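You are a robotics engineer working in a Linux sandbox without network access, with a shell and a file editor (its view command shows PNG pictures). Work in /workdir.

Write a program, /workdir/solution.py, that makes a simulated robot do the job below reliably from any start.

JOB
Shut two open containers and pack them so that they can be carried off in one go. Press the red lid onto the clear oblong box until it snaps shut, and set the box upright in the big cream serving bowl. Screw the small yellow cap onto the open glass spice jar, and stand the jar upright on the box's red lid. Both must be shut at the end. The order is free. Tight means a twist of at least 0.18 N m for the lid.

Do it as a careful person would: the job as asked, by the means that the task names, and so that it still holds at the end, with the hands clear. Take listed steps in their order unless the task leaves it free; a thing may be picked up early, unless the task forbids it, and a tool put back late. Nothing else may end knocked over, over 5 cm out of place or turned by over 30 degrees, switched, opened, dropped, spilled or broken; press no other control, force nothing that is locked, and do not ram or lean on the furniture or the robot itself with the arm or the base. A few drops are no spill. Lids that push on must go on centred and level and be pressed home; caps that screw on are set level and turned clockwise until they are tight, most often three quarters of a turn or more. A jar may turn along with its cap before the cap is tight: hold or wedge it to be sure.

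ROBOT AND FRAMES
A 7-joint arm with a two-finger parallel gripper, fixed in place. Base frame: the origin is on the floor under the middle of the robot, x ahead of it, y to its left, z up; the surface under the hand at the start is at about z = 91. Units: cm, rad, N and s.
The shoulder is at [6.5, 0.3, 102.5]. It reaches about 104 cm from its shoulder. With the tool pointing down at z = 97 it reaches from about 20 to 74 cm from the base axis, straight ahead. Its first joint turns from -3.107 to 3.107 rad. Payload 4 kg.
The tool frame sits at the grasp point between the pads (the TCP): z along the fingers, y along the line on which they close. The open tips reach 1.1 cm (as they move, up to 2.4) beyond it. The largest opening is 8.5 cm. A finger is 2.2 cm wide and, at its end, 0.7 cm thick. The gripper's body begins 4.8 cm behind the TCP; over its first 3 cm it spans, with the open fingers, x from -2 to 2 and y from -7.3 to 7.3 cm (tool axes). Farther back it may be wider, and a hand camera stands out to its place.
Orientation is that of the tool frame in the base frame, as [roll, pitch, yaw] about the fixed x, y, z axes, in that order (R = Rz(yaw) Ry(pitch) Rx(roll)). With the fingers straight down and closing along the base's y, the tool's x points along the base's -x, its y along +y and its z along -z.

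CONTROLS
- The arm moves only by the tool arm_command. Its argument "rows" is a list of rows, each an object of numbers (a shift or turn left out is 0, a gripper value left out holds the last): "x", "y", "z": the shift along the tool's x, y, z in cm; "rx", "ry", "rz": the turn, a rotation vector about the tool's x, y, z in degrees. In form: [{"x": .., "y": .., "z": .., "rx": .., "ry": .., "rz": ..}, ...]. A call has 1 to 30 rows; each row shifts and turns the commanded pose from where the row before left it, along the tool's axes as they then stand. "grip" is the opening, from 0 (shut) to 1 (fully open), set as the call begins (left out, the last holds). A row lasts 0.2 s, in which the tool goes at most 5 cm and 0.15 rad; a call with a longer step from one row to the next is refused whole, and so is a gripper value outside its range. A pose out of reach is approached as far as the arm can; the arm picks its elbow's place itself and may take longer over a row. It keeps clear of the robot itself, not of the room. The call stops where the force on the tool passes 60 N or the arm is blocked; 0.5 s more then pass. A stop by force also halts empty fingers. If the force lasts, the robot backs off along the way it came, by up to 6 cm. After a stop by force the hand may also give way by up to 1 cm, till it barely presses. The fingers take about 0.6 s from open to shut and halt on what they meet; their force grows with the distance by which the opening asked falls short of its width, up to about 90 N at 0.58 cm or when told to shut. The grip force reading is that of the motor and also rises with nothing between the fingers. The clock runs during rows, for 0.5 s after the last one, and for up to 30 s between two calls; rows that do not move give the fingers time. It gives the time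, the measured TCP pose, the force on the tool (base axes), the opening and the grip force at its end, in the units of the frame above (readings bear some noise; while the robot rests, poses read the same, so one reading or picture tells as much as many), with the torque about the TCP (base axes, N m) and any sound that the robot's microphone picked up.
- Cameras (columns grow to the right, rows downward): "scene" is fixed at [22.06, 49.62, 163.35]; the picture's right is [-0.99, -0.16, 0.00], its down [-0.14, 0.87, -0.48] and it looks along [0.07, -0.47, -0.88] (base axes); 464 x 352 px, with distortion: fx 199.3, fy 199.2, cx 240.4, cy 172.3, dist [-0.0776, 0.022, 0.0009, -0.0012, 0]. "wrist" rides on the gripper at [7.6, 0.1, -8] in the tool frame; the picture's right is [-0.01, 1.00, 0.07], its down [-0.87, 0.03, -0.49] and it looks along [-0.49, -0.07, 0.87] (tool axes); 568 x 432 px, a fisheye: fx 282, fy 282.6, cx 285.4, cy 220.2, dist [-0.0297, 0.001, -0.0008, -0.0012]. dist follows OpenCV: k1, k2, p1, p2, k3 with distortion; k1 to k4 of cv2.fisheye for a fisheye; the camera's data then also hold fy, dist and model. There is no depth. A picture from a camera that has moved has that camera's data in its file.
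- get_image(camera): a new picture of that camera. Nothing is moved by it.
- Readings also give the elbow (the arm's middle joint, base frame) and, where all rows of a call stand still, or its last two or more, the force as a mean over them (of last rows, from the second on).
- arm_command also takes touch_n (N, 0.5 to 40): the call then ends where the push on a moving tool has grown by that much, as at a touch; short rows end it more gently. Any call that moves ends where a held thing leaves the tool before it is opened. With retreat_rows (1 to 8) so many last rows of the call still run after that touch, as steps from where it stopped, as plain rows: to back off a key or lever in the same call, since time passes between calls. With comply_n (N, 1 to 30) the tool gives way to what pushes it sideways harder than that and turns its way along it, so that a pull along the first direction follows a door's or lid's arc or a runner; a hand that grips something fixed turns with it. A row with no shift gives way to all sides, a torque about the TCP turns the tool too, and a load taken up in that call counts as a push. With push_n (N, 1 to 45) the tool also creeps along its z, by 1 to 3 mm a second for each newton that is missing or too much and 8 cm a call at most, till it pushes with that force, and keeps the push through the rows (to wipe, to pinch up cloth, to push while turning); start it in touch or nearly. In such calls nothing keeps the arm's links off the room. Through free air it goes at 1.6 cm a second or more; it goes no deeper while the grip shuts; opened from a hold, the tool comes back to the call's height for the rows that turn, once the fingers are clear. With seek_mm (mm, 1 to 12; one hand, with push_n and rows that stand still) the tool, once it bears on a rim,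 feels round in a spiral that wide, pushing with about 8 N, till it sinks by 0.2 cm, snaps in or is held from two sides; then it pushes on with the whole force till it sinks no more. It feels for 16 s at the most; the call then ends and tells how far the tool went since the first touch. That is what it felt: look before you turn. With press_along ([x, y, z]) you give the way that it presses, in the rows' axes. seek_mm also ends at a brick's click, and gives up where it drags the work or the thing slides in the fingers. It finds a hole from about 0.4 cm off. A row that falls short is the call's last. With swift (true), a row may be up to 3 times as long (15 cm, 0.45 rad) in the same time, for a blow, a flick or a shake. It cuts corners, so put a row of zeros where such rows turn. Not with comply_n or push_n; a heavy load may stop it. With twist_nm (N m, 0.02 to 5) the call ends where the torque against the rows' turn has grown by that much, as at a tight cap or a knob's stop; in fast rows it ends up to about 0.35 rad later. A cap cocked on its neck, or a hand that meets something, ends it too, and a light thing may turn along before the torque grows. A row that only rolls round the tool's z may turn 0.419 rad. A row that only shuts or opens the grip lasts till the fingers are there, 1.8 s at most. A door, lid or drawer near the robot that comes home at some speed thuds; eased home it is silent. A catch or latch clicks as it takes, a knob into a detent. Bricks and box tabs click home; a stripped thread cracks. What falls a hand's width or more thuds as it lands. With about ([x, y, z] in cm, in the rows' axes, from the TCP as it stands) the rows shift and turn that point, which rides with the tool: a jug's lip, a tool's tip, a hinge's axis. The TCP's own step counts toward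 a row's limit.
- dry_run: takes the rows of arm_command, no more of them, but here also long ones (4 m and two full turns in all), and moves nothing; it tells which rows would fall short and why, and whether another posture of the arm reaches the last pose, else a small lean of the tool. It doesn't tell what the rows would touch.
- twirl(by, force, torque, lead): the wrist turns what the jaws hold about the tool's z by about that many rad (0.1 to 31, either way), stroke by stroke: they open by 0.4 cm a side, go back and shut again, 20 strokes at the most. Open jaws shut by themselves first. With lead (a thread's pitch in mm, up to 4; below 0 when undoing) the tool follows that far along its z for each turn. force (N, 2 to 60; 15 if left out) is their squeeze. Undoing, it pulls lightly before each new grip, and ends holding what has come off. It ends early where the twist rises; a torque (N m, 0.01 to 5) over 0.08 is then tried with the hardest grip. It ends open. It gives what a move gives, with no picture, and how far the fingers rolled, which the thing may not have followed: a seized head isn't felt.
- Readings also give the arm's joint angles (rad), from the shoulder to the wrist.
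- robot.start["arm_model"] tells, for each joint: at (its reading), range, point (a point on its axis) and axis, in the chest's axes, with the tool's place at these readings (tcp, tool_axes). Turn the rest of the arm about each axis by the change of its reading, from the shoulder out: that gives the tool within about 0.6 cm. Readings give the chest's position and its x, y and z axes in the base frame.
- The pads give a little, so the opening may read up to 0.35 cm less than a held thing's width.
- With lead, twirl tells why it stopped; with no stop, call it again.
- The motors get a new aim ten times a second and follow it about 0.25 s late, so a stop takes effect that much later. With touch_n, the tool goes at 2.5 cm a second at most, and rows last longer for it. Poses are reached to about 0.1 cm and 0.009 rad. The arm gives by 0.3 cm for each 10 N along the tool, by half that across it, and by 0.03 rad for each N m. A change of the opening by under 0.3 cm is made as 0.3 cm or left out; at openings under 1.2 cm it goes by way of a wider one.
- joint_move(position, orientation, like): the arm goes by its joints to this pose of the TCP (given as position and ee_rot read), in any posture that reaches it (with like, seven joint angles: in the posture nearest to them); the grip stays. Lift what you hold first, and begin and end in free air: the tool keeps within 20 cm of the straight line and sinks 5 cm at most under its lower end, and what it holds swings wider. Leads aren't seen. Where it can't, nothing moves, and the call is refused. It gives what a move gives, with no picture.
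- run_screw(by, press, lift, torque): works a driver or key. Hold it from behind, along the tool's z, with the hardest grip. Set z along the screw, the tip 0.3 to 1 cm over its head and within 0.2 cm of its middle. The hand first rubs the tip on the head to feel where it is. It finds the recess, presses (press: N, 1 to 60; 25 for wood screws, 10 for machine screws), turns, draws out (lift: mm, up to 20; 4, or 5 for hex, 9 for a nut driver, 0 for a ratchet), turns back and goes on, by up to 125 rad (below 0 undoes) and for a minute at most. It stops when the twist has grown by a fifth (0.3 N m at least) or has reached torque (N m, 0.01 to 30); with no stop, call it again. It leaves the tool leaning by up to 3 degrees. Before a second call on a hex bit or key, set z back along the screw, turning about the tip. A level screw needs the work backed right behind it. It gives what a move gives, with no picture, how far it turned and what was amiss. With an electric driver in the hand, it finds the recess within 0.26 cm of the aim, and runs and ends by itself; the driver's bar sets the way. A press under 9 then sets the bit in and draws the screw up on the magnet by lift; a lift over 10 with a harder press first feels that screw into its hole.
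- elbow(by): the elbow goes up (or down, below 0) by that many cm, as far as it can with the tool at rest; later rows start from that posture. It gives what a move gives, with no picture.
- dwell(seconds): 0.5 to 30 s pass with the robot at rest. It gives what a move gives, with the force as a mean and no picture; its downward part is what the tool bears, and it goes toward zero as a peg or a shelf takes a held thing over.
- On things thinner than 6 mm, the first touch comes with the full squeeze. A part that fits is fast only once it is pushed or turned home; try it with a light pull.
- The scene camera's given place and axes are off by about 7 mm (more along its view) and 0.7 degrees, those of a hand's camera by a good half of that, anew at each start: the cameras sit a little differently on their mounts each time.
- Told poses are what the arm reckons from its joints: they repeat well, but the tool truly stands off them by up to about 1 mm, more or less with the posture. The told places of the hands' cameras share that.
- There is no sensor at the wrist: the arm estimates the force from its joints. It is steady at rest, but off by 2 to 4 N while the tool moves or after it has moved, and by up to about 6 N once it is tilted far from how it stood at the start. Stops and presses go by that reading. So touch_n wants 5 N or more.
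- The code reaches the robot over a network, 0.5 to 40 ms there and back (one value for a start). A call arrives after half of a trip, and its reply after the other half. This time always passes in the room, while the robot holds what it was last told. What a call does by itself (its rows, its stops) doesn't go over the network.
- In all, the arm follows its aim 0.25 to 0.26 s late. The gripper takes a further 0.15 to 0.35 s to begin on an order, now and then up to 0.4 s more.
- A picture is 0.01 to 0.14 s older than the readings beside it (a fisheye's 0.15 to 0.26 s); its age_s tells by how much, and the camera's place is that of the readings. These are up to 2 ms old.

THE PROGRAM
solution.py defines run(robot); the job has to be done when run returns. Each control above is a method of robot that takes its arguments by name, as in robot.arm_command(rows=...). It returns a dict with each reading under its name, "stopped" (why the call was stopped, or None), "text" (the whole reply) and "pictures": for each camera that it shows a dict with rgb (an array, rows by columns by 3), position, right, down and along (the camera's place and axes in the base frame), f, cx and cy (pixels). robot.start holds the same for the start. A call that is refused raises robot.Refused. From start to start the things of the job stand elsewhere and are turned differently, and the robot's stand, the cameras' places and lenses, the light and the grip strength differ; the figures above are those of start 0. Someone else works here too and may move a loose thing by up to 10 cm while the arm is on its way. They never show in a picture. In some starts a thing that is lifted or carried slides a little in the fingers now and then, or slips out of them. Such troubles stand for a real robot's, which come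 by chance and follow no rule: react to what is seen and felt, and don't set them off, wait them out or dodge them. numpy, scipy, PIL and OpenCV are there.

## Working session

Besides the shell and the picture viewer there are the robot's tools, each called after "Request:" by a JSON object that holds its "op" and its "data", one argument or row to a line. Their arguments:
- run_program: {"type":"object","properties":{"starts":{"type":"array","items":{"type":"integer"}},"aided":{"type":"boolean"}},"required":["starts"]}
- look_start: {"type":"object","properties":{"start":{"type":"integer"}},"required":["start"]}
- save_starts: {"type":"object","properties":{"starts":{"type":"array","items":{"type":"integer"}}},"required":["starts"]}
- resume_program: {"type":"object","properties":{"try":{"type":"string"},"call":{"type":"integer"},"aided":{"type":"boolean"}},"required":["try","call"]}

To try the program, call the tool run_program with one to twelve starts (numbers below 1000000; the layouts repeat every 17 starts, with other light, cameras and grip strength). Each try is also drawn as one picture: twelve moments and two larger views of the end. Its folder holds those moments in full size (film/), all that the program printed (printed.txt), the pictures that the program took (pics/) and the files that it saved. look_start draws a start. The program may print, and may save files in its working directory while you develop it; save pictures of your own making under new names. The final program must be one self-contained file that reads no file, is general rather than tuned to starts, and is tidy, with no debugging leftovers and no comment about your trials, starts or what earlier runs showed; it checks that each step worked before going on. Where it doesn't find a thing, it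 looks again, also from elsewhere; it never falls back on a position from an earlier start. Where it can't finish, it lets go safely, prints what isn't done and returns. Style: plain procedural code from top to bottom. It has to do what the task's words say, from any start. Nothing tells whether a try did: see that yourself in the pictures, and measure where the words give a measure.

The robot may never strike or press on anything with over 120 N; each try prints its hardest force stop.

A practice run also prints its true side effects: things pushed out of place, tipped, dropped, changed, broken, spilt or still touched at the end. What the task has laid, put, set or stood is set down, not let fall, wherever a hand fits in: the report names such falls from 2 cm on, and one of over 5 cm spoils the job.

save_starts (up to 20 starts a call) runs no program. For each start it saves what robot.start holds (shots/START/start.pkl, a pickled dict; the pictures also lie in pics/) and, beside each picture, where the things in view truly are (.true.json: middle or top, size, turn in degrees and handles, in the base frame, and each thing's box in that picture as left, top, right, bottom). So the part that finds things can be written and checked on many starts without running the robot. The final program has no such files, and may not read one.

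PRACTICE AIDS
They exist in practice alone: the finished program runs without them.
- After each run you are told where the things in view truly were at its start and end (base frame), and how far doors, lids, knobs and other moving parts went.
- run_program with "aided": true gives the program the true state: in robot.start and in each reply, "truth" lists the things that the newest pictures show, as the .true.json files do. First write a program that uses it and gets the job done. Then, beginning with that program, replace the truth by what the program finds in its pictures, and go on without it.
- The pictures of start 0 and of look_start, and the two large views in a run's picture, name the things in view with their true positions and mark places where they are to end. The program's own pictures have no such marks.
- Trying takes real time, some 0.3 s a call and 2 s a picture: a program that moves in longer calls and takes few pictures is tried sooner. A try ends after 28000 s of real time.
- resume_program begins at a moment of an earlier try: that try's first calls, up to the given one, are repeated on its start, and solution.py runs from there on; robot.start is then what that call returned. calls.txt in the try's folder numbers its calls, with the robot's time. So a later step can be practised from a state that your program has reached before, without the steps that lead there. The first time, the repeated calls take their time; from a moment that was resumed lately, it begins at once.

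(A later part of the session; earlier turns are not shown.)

```bash
cd /workdir && cat src/7_box.py src/9_run.py
```

```text
# ---------------------------------------------------------------- the box

# The lid's way onto the box: along, across, its top over the box's, roll and pitch. The lid has hardly any play,
# so first an end tab and then one side of the skirt hook over the light box and draw it into line.
SEATING = np.array([(0.7, 0.4, 3.7, 0, 4), (0.7, 0.4, 2.65, 0, 4), (-0.2, 0.4, 2.65, 0, 4), (-0.55, 0.4, 2.25, 0, 0),
                    (-0.45, 0.75, 1.9, -8, 0), (-0.45, -0.15, 1.9, -8, 0), (-0.45, -0.55, 1.05, 0, 0)])


def over_box(along, across, height, roll=0.0, pitch=0.0):
    box = things["box"]
    return np.r_[box[:3] + axes_of(box) @ (along, across, height), box[3], roll, pitch, 0, 0]


def beside_box():
    """A pose of the lid from which the camera sees the box past it."""
    for across in (4.5, 3.5, 2.5, 1.5):
        pose = over_box(0, across, 4.4, 8)
        if room_for("lid", pose, obstacles("lid", "box")) > 1.5:
            break
    return pose


def find_lid(robot):
    """Find the loose lid. If it lies on its back, lean it over on one long edge so that it tips onto its tabs."""
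    for _ in range(4):
        if tilt_of(locate(robot, "lid")) < 90:
            return things["lid"]
        on_back = overturned(handy_place("lid", things["lid"]), HEIGHT["lid"])
        on_edge = [np.r_[on_back[:2], world["counter"] + 5.1, yaw, 68, 0, 0, 0] for yaw in range(0, 360, 30)]
        bring(robot, "lid", [(3, on_back)] + [(0, pose) for pose in on_edge])
    raise Trouble("the lid does not turn over")


def lay_lid(robot):
    hold, things["lid"], goal = choose("lid", over_box(0, 0, 1), "box")[1:]
    things["box"][3] = goal[3]
    pinch_rim(robot, hold)
    world["snapped"] = False
    see_hold(carry_over(robot, "box", beside_box()))
    side = -np.sign(axes_of(things["box"])[:, 1] @ (things["box"][:3] - SHOULDER))
    stages = SEATING * (1, side, 1, side, 1)
    settle(robot, *hand_on(over_box(*stages[0]), arm["hold"]), 0.08)
    path = np.vstack([np.linspace(a, b, 6)[1:] for a, b in zip(stages, stages[1:])])
    caught = follow(robot, [hand_on(over_box(*stage), arm["hold"]) for stage in path], touch_n=12)
    dev_fit(caught) #D
    check_hold()
    if caught and not world["snapped"]:
        raise Trouble("the lid does not go onto the box")
    release(robot)
    things["box"][:2], things["lid"][2] = things["lid"][:2], world["counter"] + SHUT_BOX


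def lid_lies_right(robot):
    """Whether the lid lies level with its skirt down round the box. The fingers stay on it if it does."""
    if abs(things["lid"][2] - world["counter"] - SHUT_BOX) > 1 or tilt_of(things["lid"]) > 2:
        return False
    if abs(touch_top(robot, "lid") - SHUT_BOX) < 0.38:
        return True
    rise(robot, HOVER)
    return False


def shut_box(robot):
    if apart(find_lid(robot), things["box"]) > 12:
        locate(robot, "box")
        if unhandy("box"):
            make_handy(robot, "box")
    if not lid_lies_right(robot):
        lay_lid(robot)
        if not lid_lies_right(robot):
            raise Trouble("the lid lies askew on the box")
    for force in (25, 45, 45):
        read(robot.arm_command(rows=[{}] * 8, push_n=force, press_along=(-UP @ arm["tool"]).tolist()))
        dev_state("pressed") #D
        if world["snapped"]:
            break
    else:
        raise Trouble("the lid did not snap shut")
    tall["lid"], things["lid"][2] = SHUT_BOX, world["counter"] + SHUT_BOX
    del things["box"]
    ease_off(robot)
    rise(robot, HOVER)


# ---------------------------------------------------------------- packing

def level_box(robot, top):
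    """The box swivels in the round bowl: press the high side of its rim down."""
    points, normals = ring("lid")
    axes = axes_of(things["lid"])
    spokes = (points - RIM / 2 * normals) @ axes.T
    place = things["lid"][:3] + spokes[np.argmax(spokes[:, 2] / np.linalg.norm(spokes, axis=1))]
    tool = fingertip(place, "lid")
    set_opening(robot, 0)
    travel(robot, place - tip_reach(0) * tool[:, 2] + HOVER * UP, tool)
    feel(robot, (top - place[2] - HOVER) * UP, 0.15, 15)
    rise(robot, HOVER)


def by_bowl(kind):
    return apart(things[kind], things["bowl"]) < SHAPE["bowl"][0] + 3


def box_stowed():
    lid = things["lid"]
    height = lid[2] - world["counter"] - BOX_IN_BOWL
    return apart(lid, things["bowl"]) < 2.5 and abs(height - SHUT_BOX) < 1 and tilt_of(lid) < 8


def stow_box(robot):
    top = world["counter"] + BOX_IN_BOWL + SHUT_BOX
    if apart(locate(robot, "bowl"), locate(robot, "lid")) > 2.5:
        hold, things["lid"], goal = choose("lid", upright(things["bowl"], top))[1:]
        pinch_rim(robot, hold)
        see_hold(carry_over(robot, "bowl", upright(things["bowl"], top + 3.0, goal[3])))
        settle(robot, *hand_on(upright(things["bowl"], top + 1.7, goal[3]), arm["hold"]), 0.1)
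        feel(robot, -1.5 * UP, 0.15, 10)
        dev_state("down") #D
        release(robot)
        locate(robot, "lid")
    for _ in range(3):
        if tilt_of(things["lid"]) > 5:
            print("CHECK level", tilt_of(things["lid"])) #D
            level_box(robot, top)
            locate(robot, "lid")
    if not box_stowed():
        raise Trouble("the box does not stand upright in the bowl")


def jar_stowed(robot):
    jar, lid = locate(robot, "cap"), things["lid"]
    return box_stowed() and apart(jar, lid) < 2 and tilt_of(jar) < TIPPED and jar[2] > lid[2] + SHUT_JAR - 2


def stow_jar(robot):
    """Stand the jar on the box. If it has fallen into the bowl, unpack both and begin anew."""
    if by_bowl("cap"):
        lid = locate(robot, "lid")
        if tilt_of(lid) > TIPPED or (locate(robot, "cap")[2] < lid[2] and by_bowl("cap")):
            make_handy(robot, "lid")
    if jar_stowed(robot):
        return
    if tilt_of(things["cap"]) > TIPPED or by_bowl("cap") or not box_stowed():
        find_cap(robot)
        if by_bowl("cap"):
            make_handy(robot, "cap")
        stow_box(robot)
    top = things["lid"][2] - RECESS + SHUT_JAR
    hold, things["cap"], goal = choose("cap", upright(things["lid"], top), "lid")[1:]
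    reach_round(robot, "cap", hold)
    close_on(robot, "cap", hold)
    carry_over(robot, "lid", upright(things["lid"], top + 3.0, goal[3]))
    lower(robot, upright(things["lid"], top, goal[3]))
    release(robot)
    if not jar_stowed(robot):
        raise Trouble("the jar does not stand on the lid")


STEPS = ((take_stock, "find the things"), (feel_counter, "feel the counter's height"),
         (lay_cap, "set the cap on the jar"), (screw_down, "screw the cap down"), (tighten, "tighten the cap"),
         (shut_box, "shut the box"), (stow_box, "set the box in the bowl"), (stow_jar, "stand the jar on the box"))


def succeeds(robot, step):
    try:
        step(robot)
        return True
    except (Trouble, robot.Refused) as trouble:
        print("TROUBLE", step.__name__, trouble); dev_state("trouble") #D
        return False


def run(robot):
    arm.update(held=None)
    tall.update(HEIGHT)
    world.update(counter=91.0, mount=np.zeros(6), gold=0.9, clutter=np.zeros((0, 3)),
                 mishaps=[], snapped=False, tight=False)
    read(robot.start)
    steps, failures = list(STEPS), 0
    while steps and failures < 8:
        if succeeds(robot, steps[0][0]):
            steps, failures = steps[1:], 0
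        else:
            failures += 1
            for way_out in (let_go, let_go, let_go_here):
                if succeeds(robot, way_out):
                    break
            succeeds(robot, unwind)
    succeeds(robot, unwind)
    undone = [name for step, name in STEPS if (step, name) in steps or step is tighten and not world["tight"]]
    print("Not done: " + ", ".join(undone) if undone else "Done.")
```

```bash
cd /workdir && cat src/5_job.py
```

```text
# ---------------------------------------------------------------- taking and putting

HOVER = 2.0      # from this height things are lowered slowly
SKIM = 1.0       # the open jar is carried this low, so that it can't fall over and spill
SQUEEZE = 0.2    # by this much the opening falls short of a carried thing's width


def by_cap(lean=0.0, depth=0.9, camera=1):
    """A hold on the cap, this far under its top, with the camera over the leaning hand or under it."""
    tool = pointing(90 - 90 * camera, camera * lean)
    return Hold(-depth * UP - 1.65 * tool[:, 2], tool, 6.0, 3.85)


def by_body(lean=0.0):
    """A hold on the glass jar, with its top clear of the gripper's links."""
    tool = pointing(0, lean)
    return Hold(-(3.1 + lean / 50) * UP - 0.8 * (lean / 90) ** 2 * tool[:, 2], tool, 7.5, 4.25)


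def by_rim(along, yaw, cant):
    """A pinch on a long side of the lid's raised rim, with the hand upright or canted outward."""
    tool = turned((1, 0, 0), cant) @ pointing(yaw)
    tip = np.array([along, RIM / 2 - SHAPE["lid"][1], 0.06 - RECESS - 0.012 * cant])
    return Hold(tip - tip_reach(0) * tool[:, 2], tool, 2.5, RIM)


def by_tab(lean, end):
    """A hold on an end tab of the lid that lies on its back."""
    tool = turned((1, 0, 0), 180) @ pointing(90, lean)
    tip = np.array([end * SHAPE["lid"][0], -0.02 * lean, -0.95 - 1.1 * np.sin(np.radians(lean))])
    return Hold(tip - tip_reach(0) * tool[:, 2], tool, 2.5, 0.35)


BY_CAP = by_cap()


def holds_on(kind):
    """The holds by which a thing can be carried, each with what speaks against it."""
    if kind == "lid" and tilt_of(things[kind]) > 90:
        return [(0.0, by_tab(lean, end)) for lean in (0, 30, 60) for end in (1, -1)]
    if kind == "lid":
        return [(0.3 * abs(along) + 0.4 * cant, by_rim(along, yaw, cant))
                for along, yaw, cant in product((0, -2, 2), (0, 180), (0, 20))]
    if kind == "box":
        walls = (((0, -4.1, -0.3), 0), ((7.7, 0, -0.3), 90))
        return [(0.01 * (lean + yaw), Hold(np.array(place), pointing(yaw + turn, lean), 3.0, 0.6))
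                for place, yaw in walls for turn in (0, 180) for lean in (0, 15, 30)]
    if tall[kind] == HEIGHT["cap"]:
        return [(0.04 * abs(lean), by_cap(lean, 0.9 - 0.011 * abs(lean))) for lean in (0, -18, 18, 50)]
    holds = [(0.01 * abs(lean - 30), by_body(lean)) for lean in range(15, 91, 15)]
    return holds + [(2.0, by_cap(lean)) for lean in (0, 30, 60, 90) if kind == "cap"]


def handiest(pose, every, hold, points, lift=HOVER):
    """Of a thing's like-looking turns, the one that suits this hold best, with what speaks against it."""
    options = []
    for turn in range(0, 360, every):
        alike = pose_from(pose[:3], axes_of(pose) @ turned(UP, turn))
        tcp, tool = hand_on(alike, hold)
        towards_edge = max(tcp[0] - alike[0], 0) * (hold.width == RIM)
        cost = awkwardness(alike, hold, points, lift) + 0.002 * abs(posture(tcp, tool)[2]) + 0.1 * towards_edge
        options.append((cost, alike))
    return min(options, key=lambda option: option[0])


def choose(kind, goal, support=None):
    """What speaks against the best hold by which to bring a thing to its goal, that hold, and both poses turned to suit."""
    every, options = ALIKE[kind], []
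    for cost, hold in holds_on(kind):
        taking, start = handiest(things[kind], every, hold, obstacles(kind))
        putting, end = handiest(goal, every, hold, obstacles(kind, support), 2 * HOVER)
        options.append((cost + taking + putting, hold, start, end))
    print("   choose", kind, [round(float(o[0]), 1) for o in options]) #D
    return min(options, key=lambda option: option[0])


def close_on(robot, kind, hold):
    """Grip firmly enough to carry the thing, but not with all force."""
    if hold.width != RIM:
        set_opening(robot, 0)
        if abs(arm["width"] - hold.width) > 0.35:
            raise Trouble(f"the fingers missed the {kind}")
        hold = hold._replace(width=arm["width"])
        set_opening(robot, hold.width + 0.4)
    set_opening(robot, hold.width - SQUEEZE)
    arm.update(held=kind, hold=hold, taken_from=things[kind].copy())
    print("   gripped", kind, hold.width, arm["width"], DEV["reply"]["grasp_force"]) #D
    check_hold()


def gripping():
    return arm["width"] > arm["hold"].width - 0.6 * SQUEEZE


def check_hold():
    if not gripping():
        raise Trouble(f"the {arm['held']} slipped out of the fingers")


def fingertip(place, *without):
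    """Tool axes, as near to upright as the arm reaches, with which to press on a place."""
    above, options = upright(place, place[2] + tip_reach(0), bearing(arm["tool"][:, 0])), []
    for lean in (0, 6, 12, 20):
        hold = Hold(np.zeros(3), pointing(0, lean), 0.0, 0.0)
        cost, pose = handiest(above, 15, hold, obstacles(*without))
        options.append((cost + 0.1 * lean, hand_on(pose, hold)[1]))
    return min(options, key=lambda option: option[0])[1]


def touch_top(robot, kind, tool=None, aside=0.0):
    """Touch the lid or the cap with shut fingers, this far aside of its middle, and tell its height over the counter."""
    pose, (_, across, normal) = things[kind], axes_of(things[kind]).T
    tool = fingertip(pose, kind, "box") if tool is None else tool
    place = pose[:3] + aside * across - RECESS * (kind == "lid") * normal
    tcp = place - tip_reach(0) * tool[:, 2] + np.abs(normal @ tool) @ (1.1, 0.7, 0) * normal
    set_opening(robot, 0)
    travel(robot, tcp + (HOVER + RECESS) * normal, tool)
    if kind == "lid" and not still_there(kind, snap(robot)):
        raise Trouble("the lid has moved")
    settle(robot, tcp + 1.2 * normal, tool, 0.15)
    if not feel(robot, -2.6 * normal):
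        raise Trouble(f"the {kind} was not felt")
    pose[:3] += normal * (normal @ (arm["tcp"] - tcp))
    dev_state("touch %s %.2f" % (kind, pose[2] - world["counter"])) #D
    return pose[2] - world["counter"]


def pinch_rim(robot, hold):
    """Take the lid by its raised rim. The rim is so low that its height is felt first."""
    touch_top(robot, "lid", hand_on(things["lid"], hold)[1], -2.4 if tilt_of(things["lid"]) > 2 else 0.0)
    tcp, tool = hand_on(things["lid"], hold)
    glide(robot, arm["tcp"] - 1.2 * tool[:, 2])
    set_opening(robot, hold.opening)
    settle(robot, tcp - tool[:, 2], tool, 0.1)
    rocking = 0.2 if tilt_of(things["lid"]) > TIPPED else 0.0
    settle(robot, tcp + rocking * tool[:, 2], tool, (0.12, 0.12, 0.03 + rocking / 2))
    close_on(robot, "lid", hold)


def reach_round(robot, kind, hold):
    """Come down on a thing with open fingers."""
    set_opening(robot, hold.opening)
    tcp, tool = hand_on(things[kind], hold)
    travel(robot, tcp - clear_of(hold) * tool[:, 2], tool)
    if tilt_of(things[kind]) < TIPPED and not still_there(kind, snap(robot)):
        raise Trouble(f"the {kind} has moved")
    if glide(robot, tcp, tool, 0.45, touch_n=10):
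        raise Trouble(f"the hand met something on its way to the {kind}")
    settle(robot, tcp, tool, 0.1)


def release(robot):
    """Open the fingers and draw them back."""
    ease_off(robot)
    pose = held_pose(arm["tcp"], arm["tool"])
    things[arm["held"]], arm["held"] = upright(pose, pose[2], pose[3]), None
    set_opening(robot, arm["hold"].opening)
    glide(robot, *within_reach(arm["tcp"] - clear_of(arm["hold"]) * arm["tool"][:, 2], arm["tool"]))
    dev_state("released") #D


def see_hold(view):
    """Measure how the lid or the cap has slid and swung in the fingers."""
    kind, hold = arm["held"], arm["hold"]
    view = dict(view, open=open_sight(view, arm["tcp"], arm["width"], None))
    pose = held_pose(arm["tcp"], arm["tool"])
    slack = (1, 1, 0.3, 1, 3, 3, 0, 0) if kind == "lid" else (0.2, 0.2, 1, 0, 1, 1, 0, 0)
    found, _, share = fit({kind: pose}, {kind: slack}, [view], (1.5, 0.9, 0.5, 0.3))
    dev_pose("in hand share %.2f" % share[kind], kind, found[kind]); dev_pose("   expected", kind, pose) #D
    if share[kind] < 0.5:
        raise Trouble(f"the {kind} does not sit right in the fingers")
    found[kind][3] = pose[3]
    seen = hold_of(found[kind])
    if kind == "lid":
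        arm["hold"] = seen._replace(place=np.r_[seen.place[0], hold.place[1:]])
    else:
        arm["hold"] = hold._replace(place=np.r_[hold.place[:2], seen.place[2]])


def carry(robot, pose, lift=0.0):
    if np.linalg.norm(arm["tcp"] - hand_on(arm["taken_from"], arm["hold"])[0]) < 0.5:
        rise(robot, SKIM, 0.4)
    travel(robot, *hand_on(pose, arm["hold"], lift))
    check_hold()


def carry_over(robot, kind, pose):
    """Carry the held thing to a pose over another, and see that this one has not been moved meanwhile."""
    carry(robot, pose)
    view = snap(robot)
    if not still_there(kind, view):
        raise Trouble(f"the {kind} has moved")
    return view


def lower(robot, goal):
    """Lower the held thing over its goal till it stands."""
    tcp, tool = hand_on(goal, arm["hold"])
    settle(robot, *within_reach(np.r_[tcp[:2], arm["tcp"][2]], tool), 0.1)
    if not feel(robot, tcp - 2.2 * UP - arm["tcp"], 0.15, 10):
        raise Trouble(f"nothing bears the {arm['held']}")
    dev_state("down") #D
    check_hold()


def put_down(robot, goal):
    kind = arm["held"]
    if tilt_of(held_pose(arm["tcp"], arm["tool"])) > TIPPED:
        rise(robot, max(hand_on(goal, arm["hold"], HOVER)[0][2] - arm["tcp"][2], HOVER))
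    carry(robot, goal, SKIM if kind == "jar" else HOVER)
    lower(robot, goal)
    release(robot)
    things[kind] = goal


def put_back(robot):
    kind = arm["held"]
    put_down(robot, handiest(handy_place(kind, arm["taken_from"]), ALIKE[kind], arm["hold"], obstacles(kind))[1])


def let_go(robot):
    """After trouble, put back what is still held, or note where it fell, and draw the hand clear."""
    read(robot.dwell(seconds=1))
    world["mishaps"].append((arm["tcp"], arm["tool"]))
    ease_off(robot)
    kind = arm["held"]
    if kind and gripping():
        rise(robot, HOVER, 0.4)
        put_back(robot)
        return
    if kind:
        pose = held_pose(arm["tcp"], arm["tool"])
        things[kind], arm["held"] = upright(pose, world["counter"] + tall[kind], pose[3]), None
    set_opening(robot, arm["width"] + 1.5)
    glide(robot, *within_reach(arm["tcp"] - 5 * arm["tool"][:, 2], arm["tool"]), 0.5)


def let_go_here(robot):
    """Where a held thing can't be put back, set it straight down."""
    if arm["held"]:
        feel(robot, (world["counter"] - arm["tcp"][2]) * UP, 0.3, 10)
        release(robot)


def unhandy(kind):
    """Whether a thing stands too far off, or too near the edge, to be worked on."""
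    return apart(things[kind], SHOULDER) > 61 or from_edge(things[kind]) < SHAPE[kind][1] + 2.5


def handy_place(kind, near, drawback=lambda pose: 0):
    """The thing's pose at a near place that is in easy reach and away from the edge and from other things."""
    places, points = world["bare"][::3], obstacles(kind)
    in_the_way = points[:, 2] > world["counter"] + tall[kind] + 1
    if kind == "jar":
        in_the_way |= apart(points, things["cap"]) < 3
    lacks = np.maximum([apart(places, SHOULDER) - 57, SHAPE[kind][0] + 5 - from_edge(places)], 0)
    costs = (lacks ** 2).sum(0) / 2 + 0.25 * apart(places, near)
    best, least = None, np.inf
    for index, turn in product(np.argsort(costs), (0, 30, -30, 60, -60, 90) if ALIKE[kind] == 180 else [0]):
        if costs[index] >= least:
            break
        pose = upright(places[index], world["counter"] + tall[kind], near[3] + turn)
        gaps = outside_of(kind, pose, points)
        lack = (np.where(in_the_way, 9, 5) - gaps).max(initial=0)
        cost = costs[index] + 0.01 * abs(turn) + lack ** 2 / 2 + 10 * crowding(gaps.min())
        if cost < least:
            cost += drawback(pose)
        if cost < least:
            best, least = pose, cost
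    return best


def bring(robot, kind, goals):
    """Carry a thing to the easiest of these poses, each given with what speaks against it."""
    options = [(cost, *choose(kind, goal)) for cost, goal in goals]
    hold, things[kind], goal = min(options, key=lambda option: option[0] + option[1])[2:]
    if hold.width == RIM:
        pinch_rim(robot, hold)
    else:
        reach_round(robot, kind, hold)
        close_on(robot, kind, hold)
    put_down(robot, goal)


def make_handy(robot, kind):
    bring(robot, kind, [(0, handy_place(kind, things[kind]))])
    locate(robot, kind)


def feel_counter(robot):
    """Learn the counter's exact height by touching the lid that stands on it."""
    locate(robot, "lid")
    for _ in range(4):
        error = touch_top(robot, "lid") - HEIGHT["lid"]
        rise(robot, HOVER)
        set_counter(world["counter"] + error)
        if abs(error) < 0.12:
            return
    raise Trouble("no two measures of the lid's height agree")
```

```bash
cd /workdir && cut -c1-220 runs/073_start82/log.txt | tail -70
```

```text
  trouble t 798.6 [46.52  4.63 13.82] F [0.5, -1.0, -1.1] Mz -0.24 w 1.01 q7 61 [-0.  0.] ('box', [49.7, 3.4, 94.4], 75.0, 0) ('lid', [49.7, 3.4, 97.3], -105.0, 0) stopped in row 3: the held thing left the too
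   spot bowl 0.82
 #78 refine share 0.90 bowl [ 48.67 -48.82 101.18] err [-0.13 -0.02 -0.12 -0.  ] [ 0.    0.   -0.07 -0.11] tilt 0
   spot lid 1.0
   tumbled lid [ 49.77   3.47  97.14 145.26   0.77 109.3 ] 0.54 21740
   tumbled lid [ 49.76   3.45  97.19 131.46   0.83 122.96] 0.53 21729
   tumbled lid [ 49.76   3.45  97.13 265.88  -0.68 -11.3 ] 0.53 21750
 #80 refine share 0.78 lid [49.76  3.42 98.25] err [-0.04  0.05  0.15 -0.69] [ 0.1   0.14 -0.03 -0.02] tilt 0
   choose lid [2.2, 13.3, 2.5, 13.3, 3.8, 14.7, 4.0, 14.0, 2.7, 14.3, 2.9, 14.8]
 #81 refine share 1.00 lid [49.72  3.59 98.08] err [-0.19 -0.03 -0.02  0.15] [-0.75 -0.14  0.03  0.04] tilt 0
  touch lid 6.80 t 847.4 [49.79  3.44  8.77] F [0.1, -0.3, -0.2] Mz 0.14 w 0.0 q7 -107 [0. 0.] ('box', [49.7, 3.4, 94.4], 75.0, 0) ('lid', [49.7, 3.4, 97.3], -105.0, 0) stopped in row 26: the force on the tool chan
   gripped lid 1.2 1.19 12.8
   SLID lid [ 0.29 -0.69  1.41] tilt 0 t 857.0 w 1.01
   !! t 857.0 ['stopped in row 1: the held thing left the tool; the commanded pose is now the measured one']
TROUBLE stow_box stopped in row 1: the held thing left the tool; the commanded pose is now the measured one
  trouble t 857.0 [45.64  4.59 10.73] F [0.5, -0.2, -3.1] Mz -0.1 w 1.01 q7 -110 [0. 0.] ('box', [50.2, 2.9, 94.4], 75.0, 0) ('lid', [50.2, 2.9, 97.3], -105.0, 0) stopped in row 1: the held thing left the too
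   spot bowl 0.81
 #83 refine share 0.92 bowl [ 48.64 -48.85 101.17] err [-0.16 -0.05 -0.13 -0.  ] [ 0.    0.   -0.06 -0.13] tilt 0
   spot lid 1.0
   tumbled lid [ 50.21   2.94  97.16 188.55   0.68  66.52] 0.54 21893
   tumbled lid [ 50.21   2.96  97.15 149.69   1.81 104.88] 0.54 21880
   tumbled lid [ 50.25   2.93  97.05 157.68  -1.56  97.1 ] 0.54 21883
 #85 refine share 0.92 lid [50.24  2.94 98.17] err [-0.04  0.03  0.07 -0.48] [-0.3   0.29  0.01  0.01] tilt 0
   choose lid [3.7, 14.8, 3.5, 13.6, 5.3, 16.2, 5.1, 14.0, 4.2, 15.8, 3.9, 14.8]
 #86 refine share 1.00 lid [50.33  2.83 98.05] err [ 0.03  0.14 -0.05  0.03] [1.26 0.43 0.05 0.06] tilt 0
  touch lid 6.79 t 911.4 [50.28  2.9   8.76] F [-0.8, 0.2, 0.1] Mz 0.17 w 0.0 q7 64 [0. 0.] ('box', [50.2, 2.9, 94.4], 75.0, 0) ('lid', [50.2, 2.9, 97.3], -105.0, 0) stopped in row 25: the force on the tool chan
   gripped lid 1.2 1.19 15.2
   SLID lid [ 0.   -2.47  7.23] tilt 0 t 921.7 w 0.94
   !! t 921.7 ['stopped in row 4: the held thing left the tool; the commanded pose is now the measured one']
TROUBLE stow_box stopped in row 4: the held thing left the tool; the commanded pose is now the measured one
  trouble t 921.7 [46.06  4.04 16.53] F [0.0, 1.5, -2.5] Mz -0.27 w 0.94 q7 64 [ 0. -0.] ('box', [47.6, 3.6, 94.4], 94.0, 0) ('lid', [47.6, 3.6, 97.3], -86.0, 0) stopped in row 4: the held thing left the too
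   spot bowl 0.83
 #88 refine share 0.93 bowl [ 48.7  -48.86 101.03] err [-0.1  -0.06 -0.27 -0.  ] [ 0.    0.    0.03 -0.02] tilt 0
   spot lid 1.0
   tumbled lid [  47.58    3.64   97.2   224.06    0.82 -131.18] 0.54 21282
   tumbled lid [ 47.55   3.67  97.28 181.42   2.96  92.53] 0.54 21296
   tumbled lid [ 47.62   3.65  97.15 174.35  -3.37  98.55] 0.54 21311
 #90 refine share 0.91 lid [47.28  3.73 97.96] err [ 0.15  0.31 -0.14 -0.17] [-9.02  1.42  0.07  0.21] tilt 0
CHECK tilted lid [47.28  3.73 97.96] 9 {'name': 'lid', 'centre': [47.6, 3.6, 97.3], 'size': [17.0, 9.8, 1.7], 'yaw': -86.0, 'tilt': 0, 'foot_top_z': [96.4, 98.1]}
   choose lid [4.0, 15.8, 4.2, 13.4, 5.6, 17.2, 5.8, 14.7, 4.4, 16.8, 4.5, 14.4]
 #91 refine share 1.00 lid [47.44  3.78 97.67] err [-0.19 -0.14 -0.43 -0.27] [ 5.54 -0.04  0.08 -0.01] tilt 0
  touch lid 7.22 t 967.9 [44.54  3.56  8.8 ] F [-1.7, -0.4, -2.2] Mz -0.07 w 0.0 q7 -93 [ 0.03 -0.15] ('box', [47.6, 3.6, 94.4], 94.0, 0) ('lid', [47.6, 3.6, 97.3], -86.0, 0) stopped in row 15: the force on the tool chan
   gripped lid 1.2 1.23 14.6
 #92 refine share 0.89 bowl [ 48.86 -48.72 101.03] err [ 0.06  0.08 -0.27 -0.  ] [ 0.    0.    0.13 -0.13] tilt 0
 #92 in hand share 0.95 lid [ 48.59 -48.64 102.59] err [-0.09 -0.06 -1.11 -0.02] [-8.39  1.68  0.    0.  ] tilt 9
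 #92    expected lid [ 48.59 -48.82 103.24] err [-0.09  0.12 -0.46  0.09] [-0.09  0.    0.    0.  ] tilt 9
  down t 990.0 [ 48.78 -44.61  11.38] F [-0.5, 1.3, -4.5] Mz 0.17 w 1.23 q7 -127 [ 0.02 -0.14] ('box', [48.5, -49.2, 97.0], 0.0, 1) ('lid', [48.5, -49.2, 99.9], 179.0, 1) ('bowl', [48.8, -48.8, 96.3], -131.0, 0) 
  released t 992.1 [ 48.77 -44.44  12.76] F [0.0, 2.4, -2.1] Mz -0.11 w 2.55 q7 -127 [ 0.02 -0.14] ('box', [48.6, -48.9, 96.8], 0.0, 2) ('lid', [48.7, -48.8, 99.7], -180.0, 2) ('bowl', [48.8, -48.8, 96.3], -131.0, 0) 
   spot lid 0.99
   tumbled lid [ 48.66 -48.8   99.59 152.75   0.05  27.29] 0.53 21032
   tumbled lid [ 48.72 -48.81  99.54  51.21   1.27 128.75] 0.53 21012
   tumbled lid [  48.67  -48.82   99.62  123.76   -0.69 -124.13] 0.53 21027
 #94 refine share 0.95 lid [ 48.73 -48.78 100.81] err [-0.03 -0.02  0.01 -0.26] [ 1.1  -1.   -0.03 -0.08] tilt 2
   spot cap 0.98
   tumbled cap [ 56.14 -26.02 100.91 197.63   0.28  90.04] 0.50 2210
   tumbled cap [ 56.11 -26.05 101.06 199.53  11.78  90.01] 0.49 2248
   tumbled cap [ 56.09 -25.97 101.05  45.01 -14.98  90.03] 0.49 2251
 #96 refine share 0.73 cap [ 56.17 -26.02 101.75] err [0.07 0.16 0.05 0.  ] [ 0.    0.   -0.03  0.02] tilt 0
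   choose cap [0.2, 0.0, 0.4, 0.8, 1.6, 35.0, 46.0, 2.0, 2.5, 3.7]
 #97 refine share 1.00 cap [ 55.95 -26.16 101.75] err [ 0.03 -0.16  0.05  0.  ] [ 0.    0.   -0.02 -0.02] tilt 0
   gripped cap 4.23 4.23 17.2
 #98 refine share 1.00 lid [ 48.69 -48.92 100.46] err [ 0.01  0.12 -0.34  0.12] [ 1.47 -0.47  0.02 -0.02] tilt 2
  down t 1050.9 [ 48.86 -48.82  15.54] F [0.1, 0.8, -0.2] Mz -0.07 w 4.2 q7 9 [ 0.5 -0. ] ('box', [48.6, -48.9, 96.8], 0.0, 2) ('jar', [48.8, -48.8, 105.1], -25.0, 1) ('lid', [48.7, -48.9, 99.7], 180.0, 2) ('bowl', [48.8
  released t 1054.4 [ 46.12 -46.09  22.08] F [-0.4, -0.2, -1.6] Mz -0.16 w 7.49 q7 9 [ 0.5 -0. ] ('box', [48.6, -48.9, 96.8], 0.0, 2) ('jar', [48.7, -48.8, 105.1], -25.0, 2) ('lid', [48.7, -48.9, 99.7], 180.0, 2) ('bowl'
   spot cap 0.98
   tumbled cap [ 48.87 -48.73 109.15 156.54   0.12  89.93] 0.49 1927
   tumbled cap [ 48.86 -48.72 109.31 116.37   0.1   90.02] 0.48 1927
   tumbled cap [ 48.86 -48.73 109.36 115.34  -4.81  90.06] 0.48 1928
 #100 refine share 0.69 cap [ 48.86 -48.7  110.54] err [ 0.02 -0.03  0.04  0.  ] [0.   0.   0.02 0.01] tilt 2
Done.
```

```bash
cd /workdir && grep -n -E "gripped|SLID|!!|TROUBLE|MOVED|touch lid|pressed|choose lid" runs/073_start82/log.txt | cut -c1-250; echo; cat runs/073_start82/printed.txt | cut -c1-300 | tail -20; ls runs/073_start82
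```

```text
16:  touch lid 2.44 t 101.5 [56.31 22.12  4.41] F [-0.2, -0.7, -0.5] Mz 0.17 w 0.0 q7 -10 [ 0. -0.] ('lid', [56.2, 22.1, 93.2], -142.0, 0) stopped in row 6: the force on the tool chang
18:  touch lid 2.65 t 111.7 [56.29 22.16  4.62] F [-0.5, 1.3, 0.7] Mz 0.12 w 0.0 q7 -10 [ 0.   -0.01] ('lid', [56.2, 22.1, 93.2], -142.0, 0) stopped in row 25: the force on the tool chan
31:   gripped jar 4.17 4.17 15.4
37:   gripped jar 4.27 4.27 16.5
38:   gripped jar 4.27 4.27 16.3
43:   gripped cap 3.88 3.92 18.0
44:   gripped cap 3.88 3.88 24.8
57:   gripped cap 3.88 3.88 24.9
59:   gripped cap 3.88 3.88 16.7
73:   gripped cap 3.88 3.88 25.4
93:   choose lid [0.5, 15.4, 0.2, 10.5, 1.0, 15.9, 0.8, 11.1, 1.3, 15.6, 0.8, 11.1]
95:  touch lid 2.71 t 525.4 [56.25 22.08  4.68] F [0.3, 1.0, -1.6] Mz 0.22 w 0.0 q7 15 [0. 0.] ('lid', [56.2, 22.1, 93.2], -142.0, 0) stopped in row 27: the force on the tool chan
96:   gripped lid 1.2 1.19 14.4
103:  touch lid 6.92 t 561.8 [50.24  3.6   8.89] F [3.0, 2.0, 0.3] Mz 0.03 w 0.0 q7 1 [ 0. -0.] ('box', [50.2, 3.6, 94.4], 76.0, 0) ('lid', [50.2, 3.7, 97.4], -104.0, 0) stopped in row 22: the force on the tool chan
104:   !! t 564.0 ['heard: snap']
105:  pressed t 564.0 [50.24  3.59  8.72] F [-1.9, 0.3, 24.5] Mz 0.01 w 0.0 q7 2 [ 0.02 -0.  ] ('box', [50.2, 3.6, 94.4], 76.0, 0) ('lid', [50.2, 3.6, 97.3], -104.0, 0) 
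113:TROUBLE lost sight of lid {'name': 'lid', 'centre': [50.2, 3.6, 97.3], 'size': [17.0, 9.8, 1.7], 'yaw': -104.0, 'tilt': 0, 'foot_top_z': [96.4, 98.1]}
119:   choose lid [0.7, 11.8, 0.5, 10.6, 2.3, 13.2, 2.1, 11.9, 1.2, 12.7, 0.9, 11.7]
121:  touch lid 6.80 t 660.0 [50.21  3.64  8.77] F [-0.1, 1.8, -1.0] Mz -0.07 w 0.0 q7 67 [-0.  0.] ('box', [50.2, 3.6, 94.4], 76.0, 0) ('lid', [50.2, 3.6, 97.3], -104.0, 0) stopped in row 24: the force on the tool chan
122:   gripped lid 1.2 1.19 13.1
123:   SLID lid [-0.03  0.43  1.37] tilt 0 t 674.4 w 1.01
124:   !! t 674.4 ['stopped in row 1: the held thing left the tool; the commanded pose is now the measured one']
125:TROUBLE stow_box stopped in row 1: the held thing left the tool; the commanded pose is now the measured one
134:   choose lid [0.7, 11.8, 0.9, 12.2, 2.3, 13.3, 2.4, 12.6, 1.2, 12.8, 1.4, 13.3]
136:  touch lid 6.79 t 724.4 [50.48  3.49  8.76] F [0.6, 0.2, 0.3] Mz -0.04 w 0.0 q7 -106 [-0.   -0.01] ('box', [50.4, 3.5, 94.4], 75.0, 0) ('lid', [50.4, 3.5, 97.3], -105.0, 0) stopped in row 25: the force on the tool chan
137:   gripped lid 1.2 1.19 12.9
138:   !! t 732.6 ['stopped in row 3: the held thing left the tool; the commanded pose is now the measured one']
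139:TROUBLE stow_box stopped in row 3: the held thing left the tool; the commanded pose is now the measured one
148:   choose lid [2.2, 13.3, 2.0, 12.1, 3.9, 14.7, 3.6, 13.4, 2.7, 14.3, 2.4, 13.2]
150:  touch lid 6.80 t 787.5 [50.64  3.37  8.77] F [0.0, -0.6, 0.4] Mz 0.0 w 0.0 q7 63 [0. 0.] ('box', [50.6, 3.4, 94.4], 74.0, 0) ('lid', [50.6, 3.4, 97.3], -106.0, 0) stopped in row 26: the force on the tool chan
151:   gripped lid 1.2 1.19 14.0
152:   SLID lid [-0.16 -0.71  4.59] tilt 0 t 798.6 w 1.01
153:   !! t 798.6 ['stopped in row 3: the held thing left the tool; the commanded pose is now the measured one']
154:TROUBLE stow_box stopped in row 3: the held thing left the tool; the commanded pose is now the measured one
163:   choose lid [2.2, 13.3, 2.5, 13.3, 3.8, 14.7, 4.0, 14.0, 2.7, 14.3, 2.9, 14.8]
165:  touch lid 6.80 t 847.4 [49.79  3.44  8.77] F [0.1, -0.3, -0.2] Mz 0.14 w 0.0 q7 -107 [0. 0.] ('box', [49.7, 3.4, 94.4], 75.0, 0) ('lid', [49.7, 3.4, 97.3], -105.0, 0) stopped in row 26: the force on the tool chan
166:   gripped lid 1.2 1.19 12.8
167:   SLID lid [ 0.29 -0.69  1.41] tilt 0 t 857.0 w 1.01
168:   !! t 857.0 ['stopped in row 1: the held thing left the tool; the commanded pose is now the measured one']
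169:TROUBLE stow_box stopped in row 1: the held thing left the tool; the commanded pose is now the measured one
178:   choose lid [3.7, 14.8, 3.5, 13.6, 5.3, 16.2, 5.1, 14.0, 4.2, 15.8, 3.9, 14.8]
180:  touch lid 6.79 t 911.4 [50.28  2.9   8.76] F [-0.8, 0.2, 0.1] Mz 0.17 w 0.0 q7 64 [0. 0.] ('box', [50.2, 2.9, 94.4], 75.0, 0) ('lid', [50.2, 2.9, 97.3], -105.0, 0) stopped in row 25: the force on the tool chan
181:   gripped lid 1.2 1.19 15.2
182:   SLID lid [ 0.   -2.47  7.23] tilt 0 t 921.7 w 0.94
183:   !! t 921.7 ['stopped in row 4: the held thing left the tool; the commanded pose is now the measured one']
184:TROUBLE stow_box stopped in row 4: the held thing left the tool; the commanded pose is now the measured one
194:   choose lid [4.0, 15.8, 4.2, 13.4, 5.6, 17.2, 5.8, 14.7, 4.4, 16.8, 4.5, 14.4]
196:  touch lid 7.22 t 967.9 [44.54  3.56  8.8 ] F [-1.7, -0.4, -2.2] Mz -0.07 w 0.0 q7 -93 [ 0.03 -0.15] ('box', [47.6, 3.6, 94.4], 94.0, 0) ('lid', [47.6, 3.6, 97.3], -86.0, 0) stopped in row 15: the force on the tool chan
197:   gripped lid 1.2 1.23 14.6
215:   gripped cap 4.23 4.23 17.2

TROUBLE lost sight of lid {'centre': [50.2, 3.6, 97.3], 'yaw': -104.0, 'tilt': 0, }
TROUBLE stow_box stopped in row 1: the held thing left the tool
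TROUBLE stow_box stopped in row 3: the held thing left the tool
TROUBLE stow_box stopped in row 3: the held thing left the tool
TROUBLE stow_box stopped in row 1: the held thing left the tool
TROUBLE stow_box stopped in row 4: the held thing left the tool
CHECK tilted lid [47.28  3.73 97.96] 9 {'centre': [47.6, 3.6, 97.3], 'yaw': -86.0, 'tilt': 0, }
Done.
end t 1076.1 pictures 100 cpu 113
calls.txt
film
film.png
joints.npy
log.txt
pics
printed.txt
solution.py
views.pkl
```

```bash
cd /workdir && cat src/3_motion.py
```

```text
# ---------------------------------------------------------------- reach and room

def posture(tcp, tool):
    """The arm's stretch, the wrist's bend and the hand's roll at this hand pose, with the elbow up."""
    wrist = tcp - HAND * tool[:, 2] - SHOULDER
    stretch = np.linalg.norm(wrist)
    kink = np.arccos(np.clip((stretch ** 2 + FOREARM ** 2 - UPPER_ARM ** 2) / (2 * FOREARM * stretch), -1, 1))
    forearm = turned(heading(bearing(wrist) + 90), np.degrees(kink)) @ wrist / stretch @ tool
    return stretch, np.degrees(np.arccos(forearm[2])), bearing(forearm)


def strain(tcp, tool):
    """0 where the arm reaches with ease, 1 near its limits, and growing fast beyond them."""
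    stretch, bend, roll = posture(tcp, tool)
    return max((stretch - 68) / 4, (36 - stretch) / 7, (bend - 105) / 8, (25 - bend) / 10, (abs(roll) - 110) / 40, 0) ** 4


def obstacles(*without):
    points = np.vstack([world["clutter"]] + [shell(k, pose) for k, pose in things.items() if k not in without])
    return points[points[:, 2] > world["counter"] + 0.3]


def hand_boxes(width):
    """The low and high corners of boxes round the fingers, their links, the housing with the camera, and the wrist."""
    half = width / 2
    low = np.array([(-1.1, -half - 1.4, -2), (-2, -max(half + 3.3, 5), -7.5), (-5.7, -4.2, -17), (-4.5, -4.5, -30)])
    return low, np.c_[(1.1, 2, 10.3, 4.5), -low[:, 1], (tip_reach(width), tip_reach(width) - 3.2, -7.5, -17)]


def room(tcp, tool, width, points):
    """How far the gripper and the rest of the hand stay from these points; below 0 where those lie inside."""
    local = ((points[apart(points, tcp) < 30] - tcp) @ tool)[:, None]
    low, high = hand_boxes(width)
    beyond = np.maximum(low - local, local - high)
    gaps = np.linalg.norm(np.maximum(beyond, 0), axis=2) + np.minimum(beyond.max(2), 0) / 2
    return gaps[:, :2].min(initial=9.0), gaps[:, 2:].min(initial=9.0)


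def scraping(tcp, tool, width):
    """What speaks against the fingers and the rest of the hand being this low over the counter."""
    low, high = hand_boxes(width)
    fingers, *rest = tcp[2] + np.minimum(low * tool[2], high * tool[2]).sum(1) - world["counter"]
    return 20 * max(0.4 - fingers, 0) + crowding(2 * min(rest) - 1)


def room_for(kind, pose, points):
    """How far a thing at this pose stays from these points."""
    beyond = np.abs((points - pose[:3]) @ axes_of(pose)[:, 2] + tall[kind] / 2) - tall[kind] / 2
    return np.hypot(np.maximum(outside_of(kind, pose, points) - 0.4, 0), 1.5 * np.maximum(beyond, 0)).min(initial=9.0)


def crowding(gap):
    return max(3.0 - gap, 0) ** 3 / 4


def crowded(tcp, tool, points):
    """What speaks against the hand and its load being here, among these points."""
    cost = sum(map(crowding, room(tcp, tool, arm["width"], points)))
    if arm["held"]:
        load = held_pose(tcp, tool)
        cost += crowding(room_for(arm["held"], load, points)) + 0.1 * max(5 - from_edge(load), 0)
    return cost


def clear_of(hold):
    """How far the hand has to be drawn back for its fingers to be clear of the thing."""
    return min((tip_reach(0) - hold.place[2] + 1.0) / max(-hold.axes[2, 2], 0.1), 7.5)


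def mishaps_near(tcp, tool):
    """How often a step has gone wrong with the hand about here."""
    return sum(apart(tcp, place) < 10 and np.trace(tool.T @ axes) > 2.6 for place, axes in world["mishaps"])


def awkwardness(pose, hold, points, lift):
    """What speaks against coming down from this height to this hold on a thing."""
    tcp, tool = hand_on(pose, hold)
    places = tcp, tcp + lift * UP, tcp - clear_of(hold) * tool[:, 2]
    cost = max(strain(place, tool) + sum(map(crowding, room(place, tool, hold.opening, points))) for place in places)
    return cost + scraping(tcp, tool, hold.opening) + 10 * tool[2, 1] ** 2 + 1.5 * mishaps_near(tcp, tool)


def within_reach(tcp, tool):
    """The hand pose drawn in towards the robot, and leaned out from it, as far as need be."""
    angle = bearing(tcp - SHOULDER)
    while posture(tcp, tool)[0] > 71.5 and apart(tcp, SHOULDER) > 20:
        tcp = tcp - 0.25 * heading(angle)
    return tcp, turned(heading(angle - 90), 0.6 * max(posture(tcp, tool)[1] - 112, 0)) @ tool


def swing(start, goal, step, bow=0.0):
    """Hand poses that ease from start to goal round the robot, without winding the wrist past its stop."""
    ends = np.array([(bearing(tcp - SHOULDER), apart(tcp, SHOULDER), tcp[2]) for tcp, _ in (start, goal)])
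    yaws = [end[0] + wrap(bearing(tool[:, 1]) + 90 - end[0]) for end, (_, tool) in zip(ends, (start, goal))]
    spin = yaws[1] - yaws[0]
    rest = Rotation.from_matrix(start[1].T @ turned(UP, -spin) @ goal[1]).as_rotvec(degrees=True)
    length = 1.15 * np.linalg.norm(goal[0] - start[0]) + 2 * abs(bow)
    count = int(max(length / step, (abs(spin) + np.linalg.norm(rest)) / 6.3)) + 1
    even = np.arange(1, count + 1) / count
    poses = []
    for share in 0.5 * even + 0.25 * (1 - np.cos(np.pi * even)):
        angle, radius, height = ends[0] + share * (ends[1] - ends[0])
        place = SHOULDER + (radius + bow * np.sin(np.pi * share)) * heading(angle)
        poses.append((np.r_[place[:2], height], turned(UP, share * spin) @ start[1] @ turned(rest, share)))
    return poses


def route(goal):
    """A low way to the goal that keeps the hand and its load clear, and the load over the counter."""
    start, held = (arm["tcp"], arm["tool"]), arm["held"]
    points, step = obstacles(held), 2.0 if held else 3.2
    lowest = min(start[0][2], goal[0][2])
    lifts = np.arange(0 if held == "jar" else 1.5, max(world["counter"] + TALLEST + 12 - lowest, 2), 1.5)
    best, least = None, np.inf
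    for cost, lift, bow in sorted((0.2 * lift + 0.1 * abs(bow), lift, bow) for lift in lifts for bow in (0, -5, -10, 5)):
        if cost >= least:
            break
        first, last = (within_reach(np.r_[tcp[:2], max(tcp[2], lowest + lift)], tool) for tcp, tool in (start, goal))
        poses = swing(start, first, step) + swing(first, last, step, bow) + swing(last, goal, step)
        for tcp, tool in poses:
            stretch, bend, _ = posture(tcp, tool)
            cost += crowded(tcp, tool, points) + 5 * max(stretch - 72, 26 - stretch, 0) + max(bend - 116, 0)
            if cost >= least:
                break
        if cost < least:
            best, least = poses, cost
    return best


# ---------------------------------------------------------------- moving

def read(reply):
    arm.update(tcp=np.array(reply["position"], float), tool=Rotation.from_euler("xyz", reply["ee_rot"]).as_matrix(),
               width=min(reply["width"], FULL_OPENING), push=reply["wrist_force"][2],
               roll=np.degrees(reply["joint angles"][6]))
    world["snapped"] |= "snap" in str(reply.get("heard"))
    dev_reply(reply) #D
    return reply


def follow(robot, poses, **options):
    """Move through hand poses, one row each. Tells whether a touch that was asked for ended the move."""
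    rows, tcp, tool = [], arm["tcp"], arm["tool"]
    for next_tcp, next_tool in poses:
        turn = Rotation.from_matrix(tool.T @ next_tool).as_rotvec(degrees=True)
        rows.append(dict(zip(("x", "y", "z", "rx", "ry", "rz"), np.r_[(next_tcp - tcp) @ tool, turn].tolist())))
        tcp, tool = next_tcp, next_tool
    for first in range(0, len(rows), 30):
        stopped = read(robot.arm_command(rows=rows[first:first + 30], **options))["stopped"]
        if stopped and "touch_n" in options and "asked" in stopped:
            return True
        if stopped:
            raise Trouble(stopped)
    return False


def glide(robot, tcp, tool=None, step=1.0, **options):
    """Move in a straight line."""
    turn = np.zeros(3) if tool is None else Rotation.from_matrix(arm["tool"].T @ tool).as_rotvec(degrees=True)
    count = int(max(np.linalg.norm(tcp - arm["tcp"]) / step, np.linalg.norm(turn) / min(8 * step, 8))) + 1
    return follow(robot, [(arm["tcp"] + share * (tcp - arm["tcp"]), arm["tool"] @ turned(turn, share))
                          for share in np.arange(1, count + 1) / count], **options)


def settle(robot, tcp, tool, within):
    """Move to a hand pose nearby and correct what the joints' friction leaves of the way."""
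    glide(robot, tcp, tool, 0.5)
    for _ in range(20):
        if np.all(np.abs(tcp - arm["tcp"]) <= within):
            break
        if arm["push"] > 12:
            raise Trouble("something is in the hand's way")
        glide(robot, arm["tcp"] + 0.8 * (tcp - arm["tcp"]))


def travel(robot, tcp, tool):
    if posture(tcp, tool)[0] > UPPER_ARM + FOREARM:
        raise Trouble("the aim is out of reach")
    for _ in range(2):
        follow(robot, route((tcp, tool)) + [(tcp, tool)])
        if np.linalg.norm(tcp - arm["tcp"]) < 1 and np.trace(tool.T @ arm["tool"]) > 2.995:
            return
    raise Trouble("the arm fell short of its aim")


def rise(robot, height, step=1.0):
    lifts = np.linspace(0, height, int(abs(height) / step) + 2)[1:]
    follow(robot, [within_reach(arm["tcp"] + lift * UP, arm["tool"]) for lift in lifts])


def feel(robot, way, step=0.06, force=5):
    """Go this way slowly till something bears the hand, and tell whether it did."""
    return glide(robot, arm["tcp"] + way, step=step, touch_n=force)


def ease_off(robot):
    """Take back a push, so that the hand does not plunge when it lets go."""
    for _ in range(8):
        if arm["push"] < 5:
            break
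        read(robot.arm_command(rows=[{"z": -0.035 * arm["push"]}] * 2))


def set_opening(robot, width):
    read(robot.arm_command(rows=[{}], grip=float(np.clip(width / FULL_OPENING, 0, 1))))
```

```bash
cd /workdir; for r in runs/07[23]_*; do echo -n "$r: "; grep -E "gripped lid" $r/log.txt | awk '{printf "%s/%s ", $4,$5}' | cut -c1-150; echo; done
```

```text
runs/072_start59: 1.21/21.2 

runs/072_start68: 1.21/30.0 1.21/30.7 

runs/072_start69: 1.21/30.3 1.21/31.3 

runs/072_start70: 1.2/25.6 1.2/26.0 

runs/072_start71: 1.2/12.6 1.2/12.0 

runs/072_start72: 1.2/32.6 1.0/0.3 1.0/0.0 1.4/35.1 1.2/34.3 

runs/072_start73: 1.2/30.9 1.2/30.1 

runs/072_start74: 1.19/13.2 1.19/13.2 

runs/072_start75: 1.2/15.9 1.2/15.2 

runs/072_start76: 1.19/20.5 1.19/19.0 

runs/072_start77: 1.0/0.1 1.18/14.2 1.18/13.2 

runs/072_start78: 1.2/17.5 1.2/18.4 

runs/073_start59: 1.21/21.9 1.01/0.1 0.35/48.4 0.35/47.7 0.35/47.9 0.35/47.8 0.35/48.1 0.35/47.8 0.35/47.9 0.35/47.9 0.35/48.3 0.35/47.5 0.35/49.0 0.35/48.1 0.35/48.3 0

runs/073_start79: 1.18/19.9 1.18/15.9 

runs/073_start80: 1.21/28.1 1.21/28.6 

runs/073_start81: 1.21/13.7 1.21/13.2 1.21/13.4 1.21/14.1 1.21/13.8 1.21/13.7 

runs/073_start82: 1.19/14.4 1.19/13.1 1.19/12.9 1.19/14.0 1.19/12.8 1.19/15.2 1.23/14.6 

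runs/073_start83: 1.22/17.9 1.22/16.8 

runs/073_start84: 1.18/25.1 1.18/24.2 

runs/073_start85: 1.2/16.0 1.2/16.0 

runs/073_start86: 1.19/17.7 1.19/19.8 1.25/18.5 1.19/17.6 

runs/073_start87: 1.2/25.4 1.2/24.9 

runs/073_start88: 1.21/12.8 1.21/13.2 

runs/073_start89: 1.21/11.5 1.21/12.1 
```

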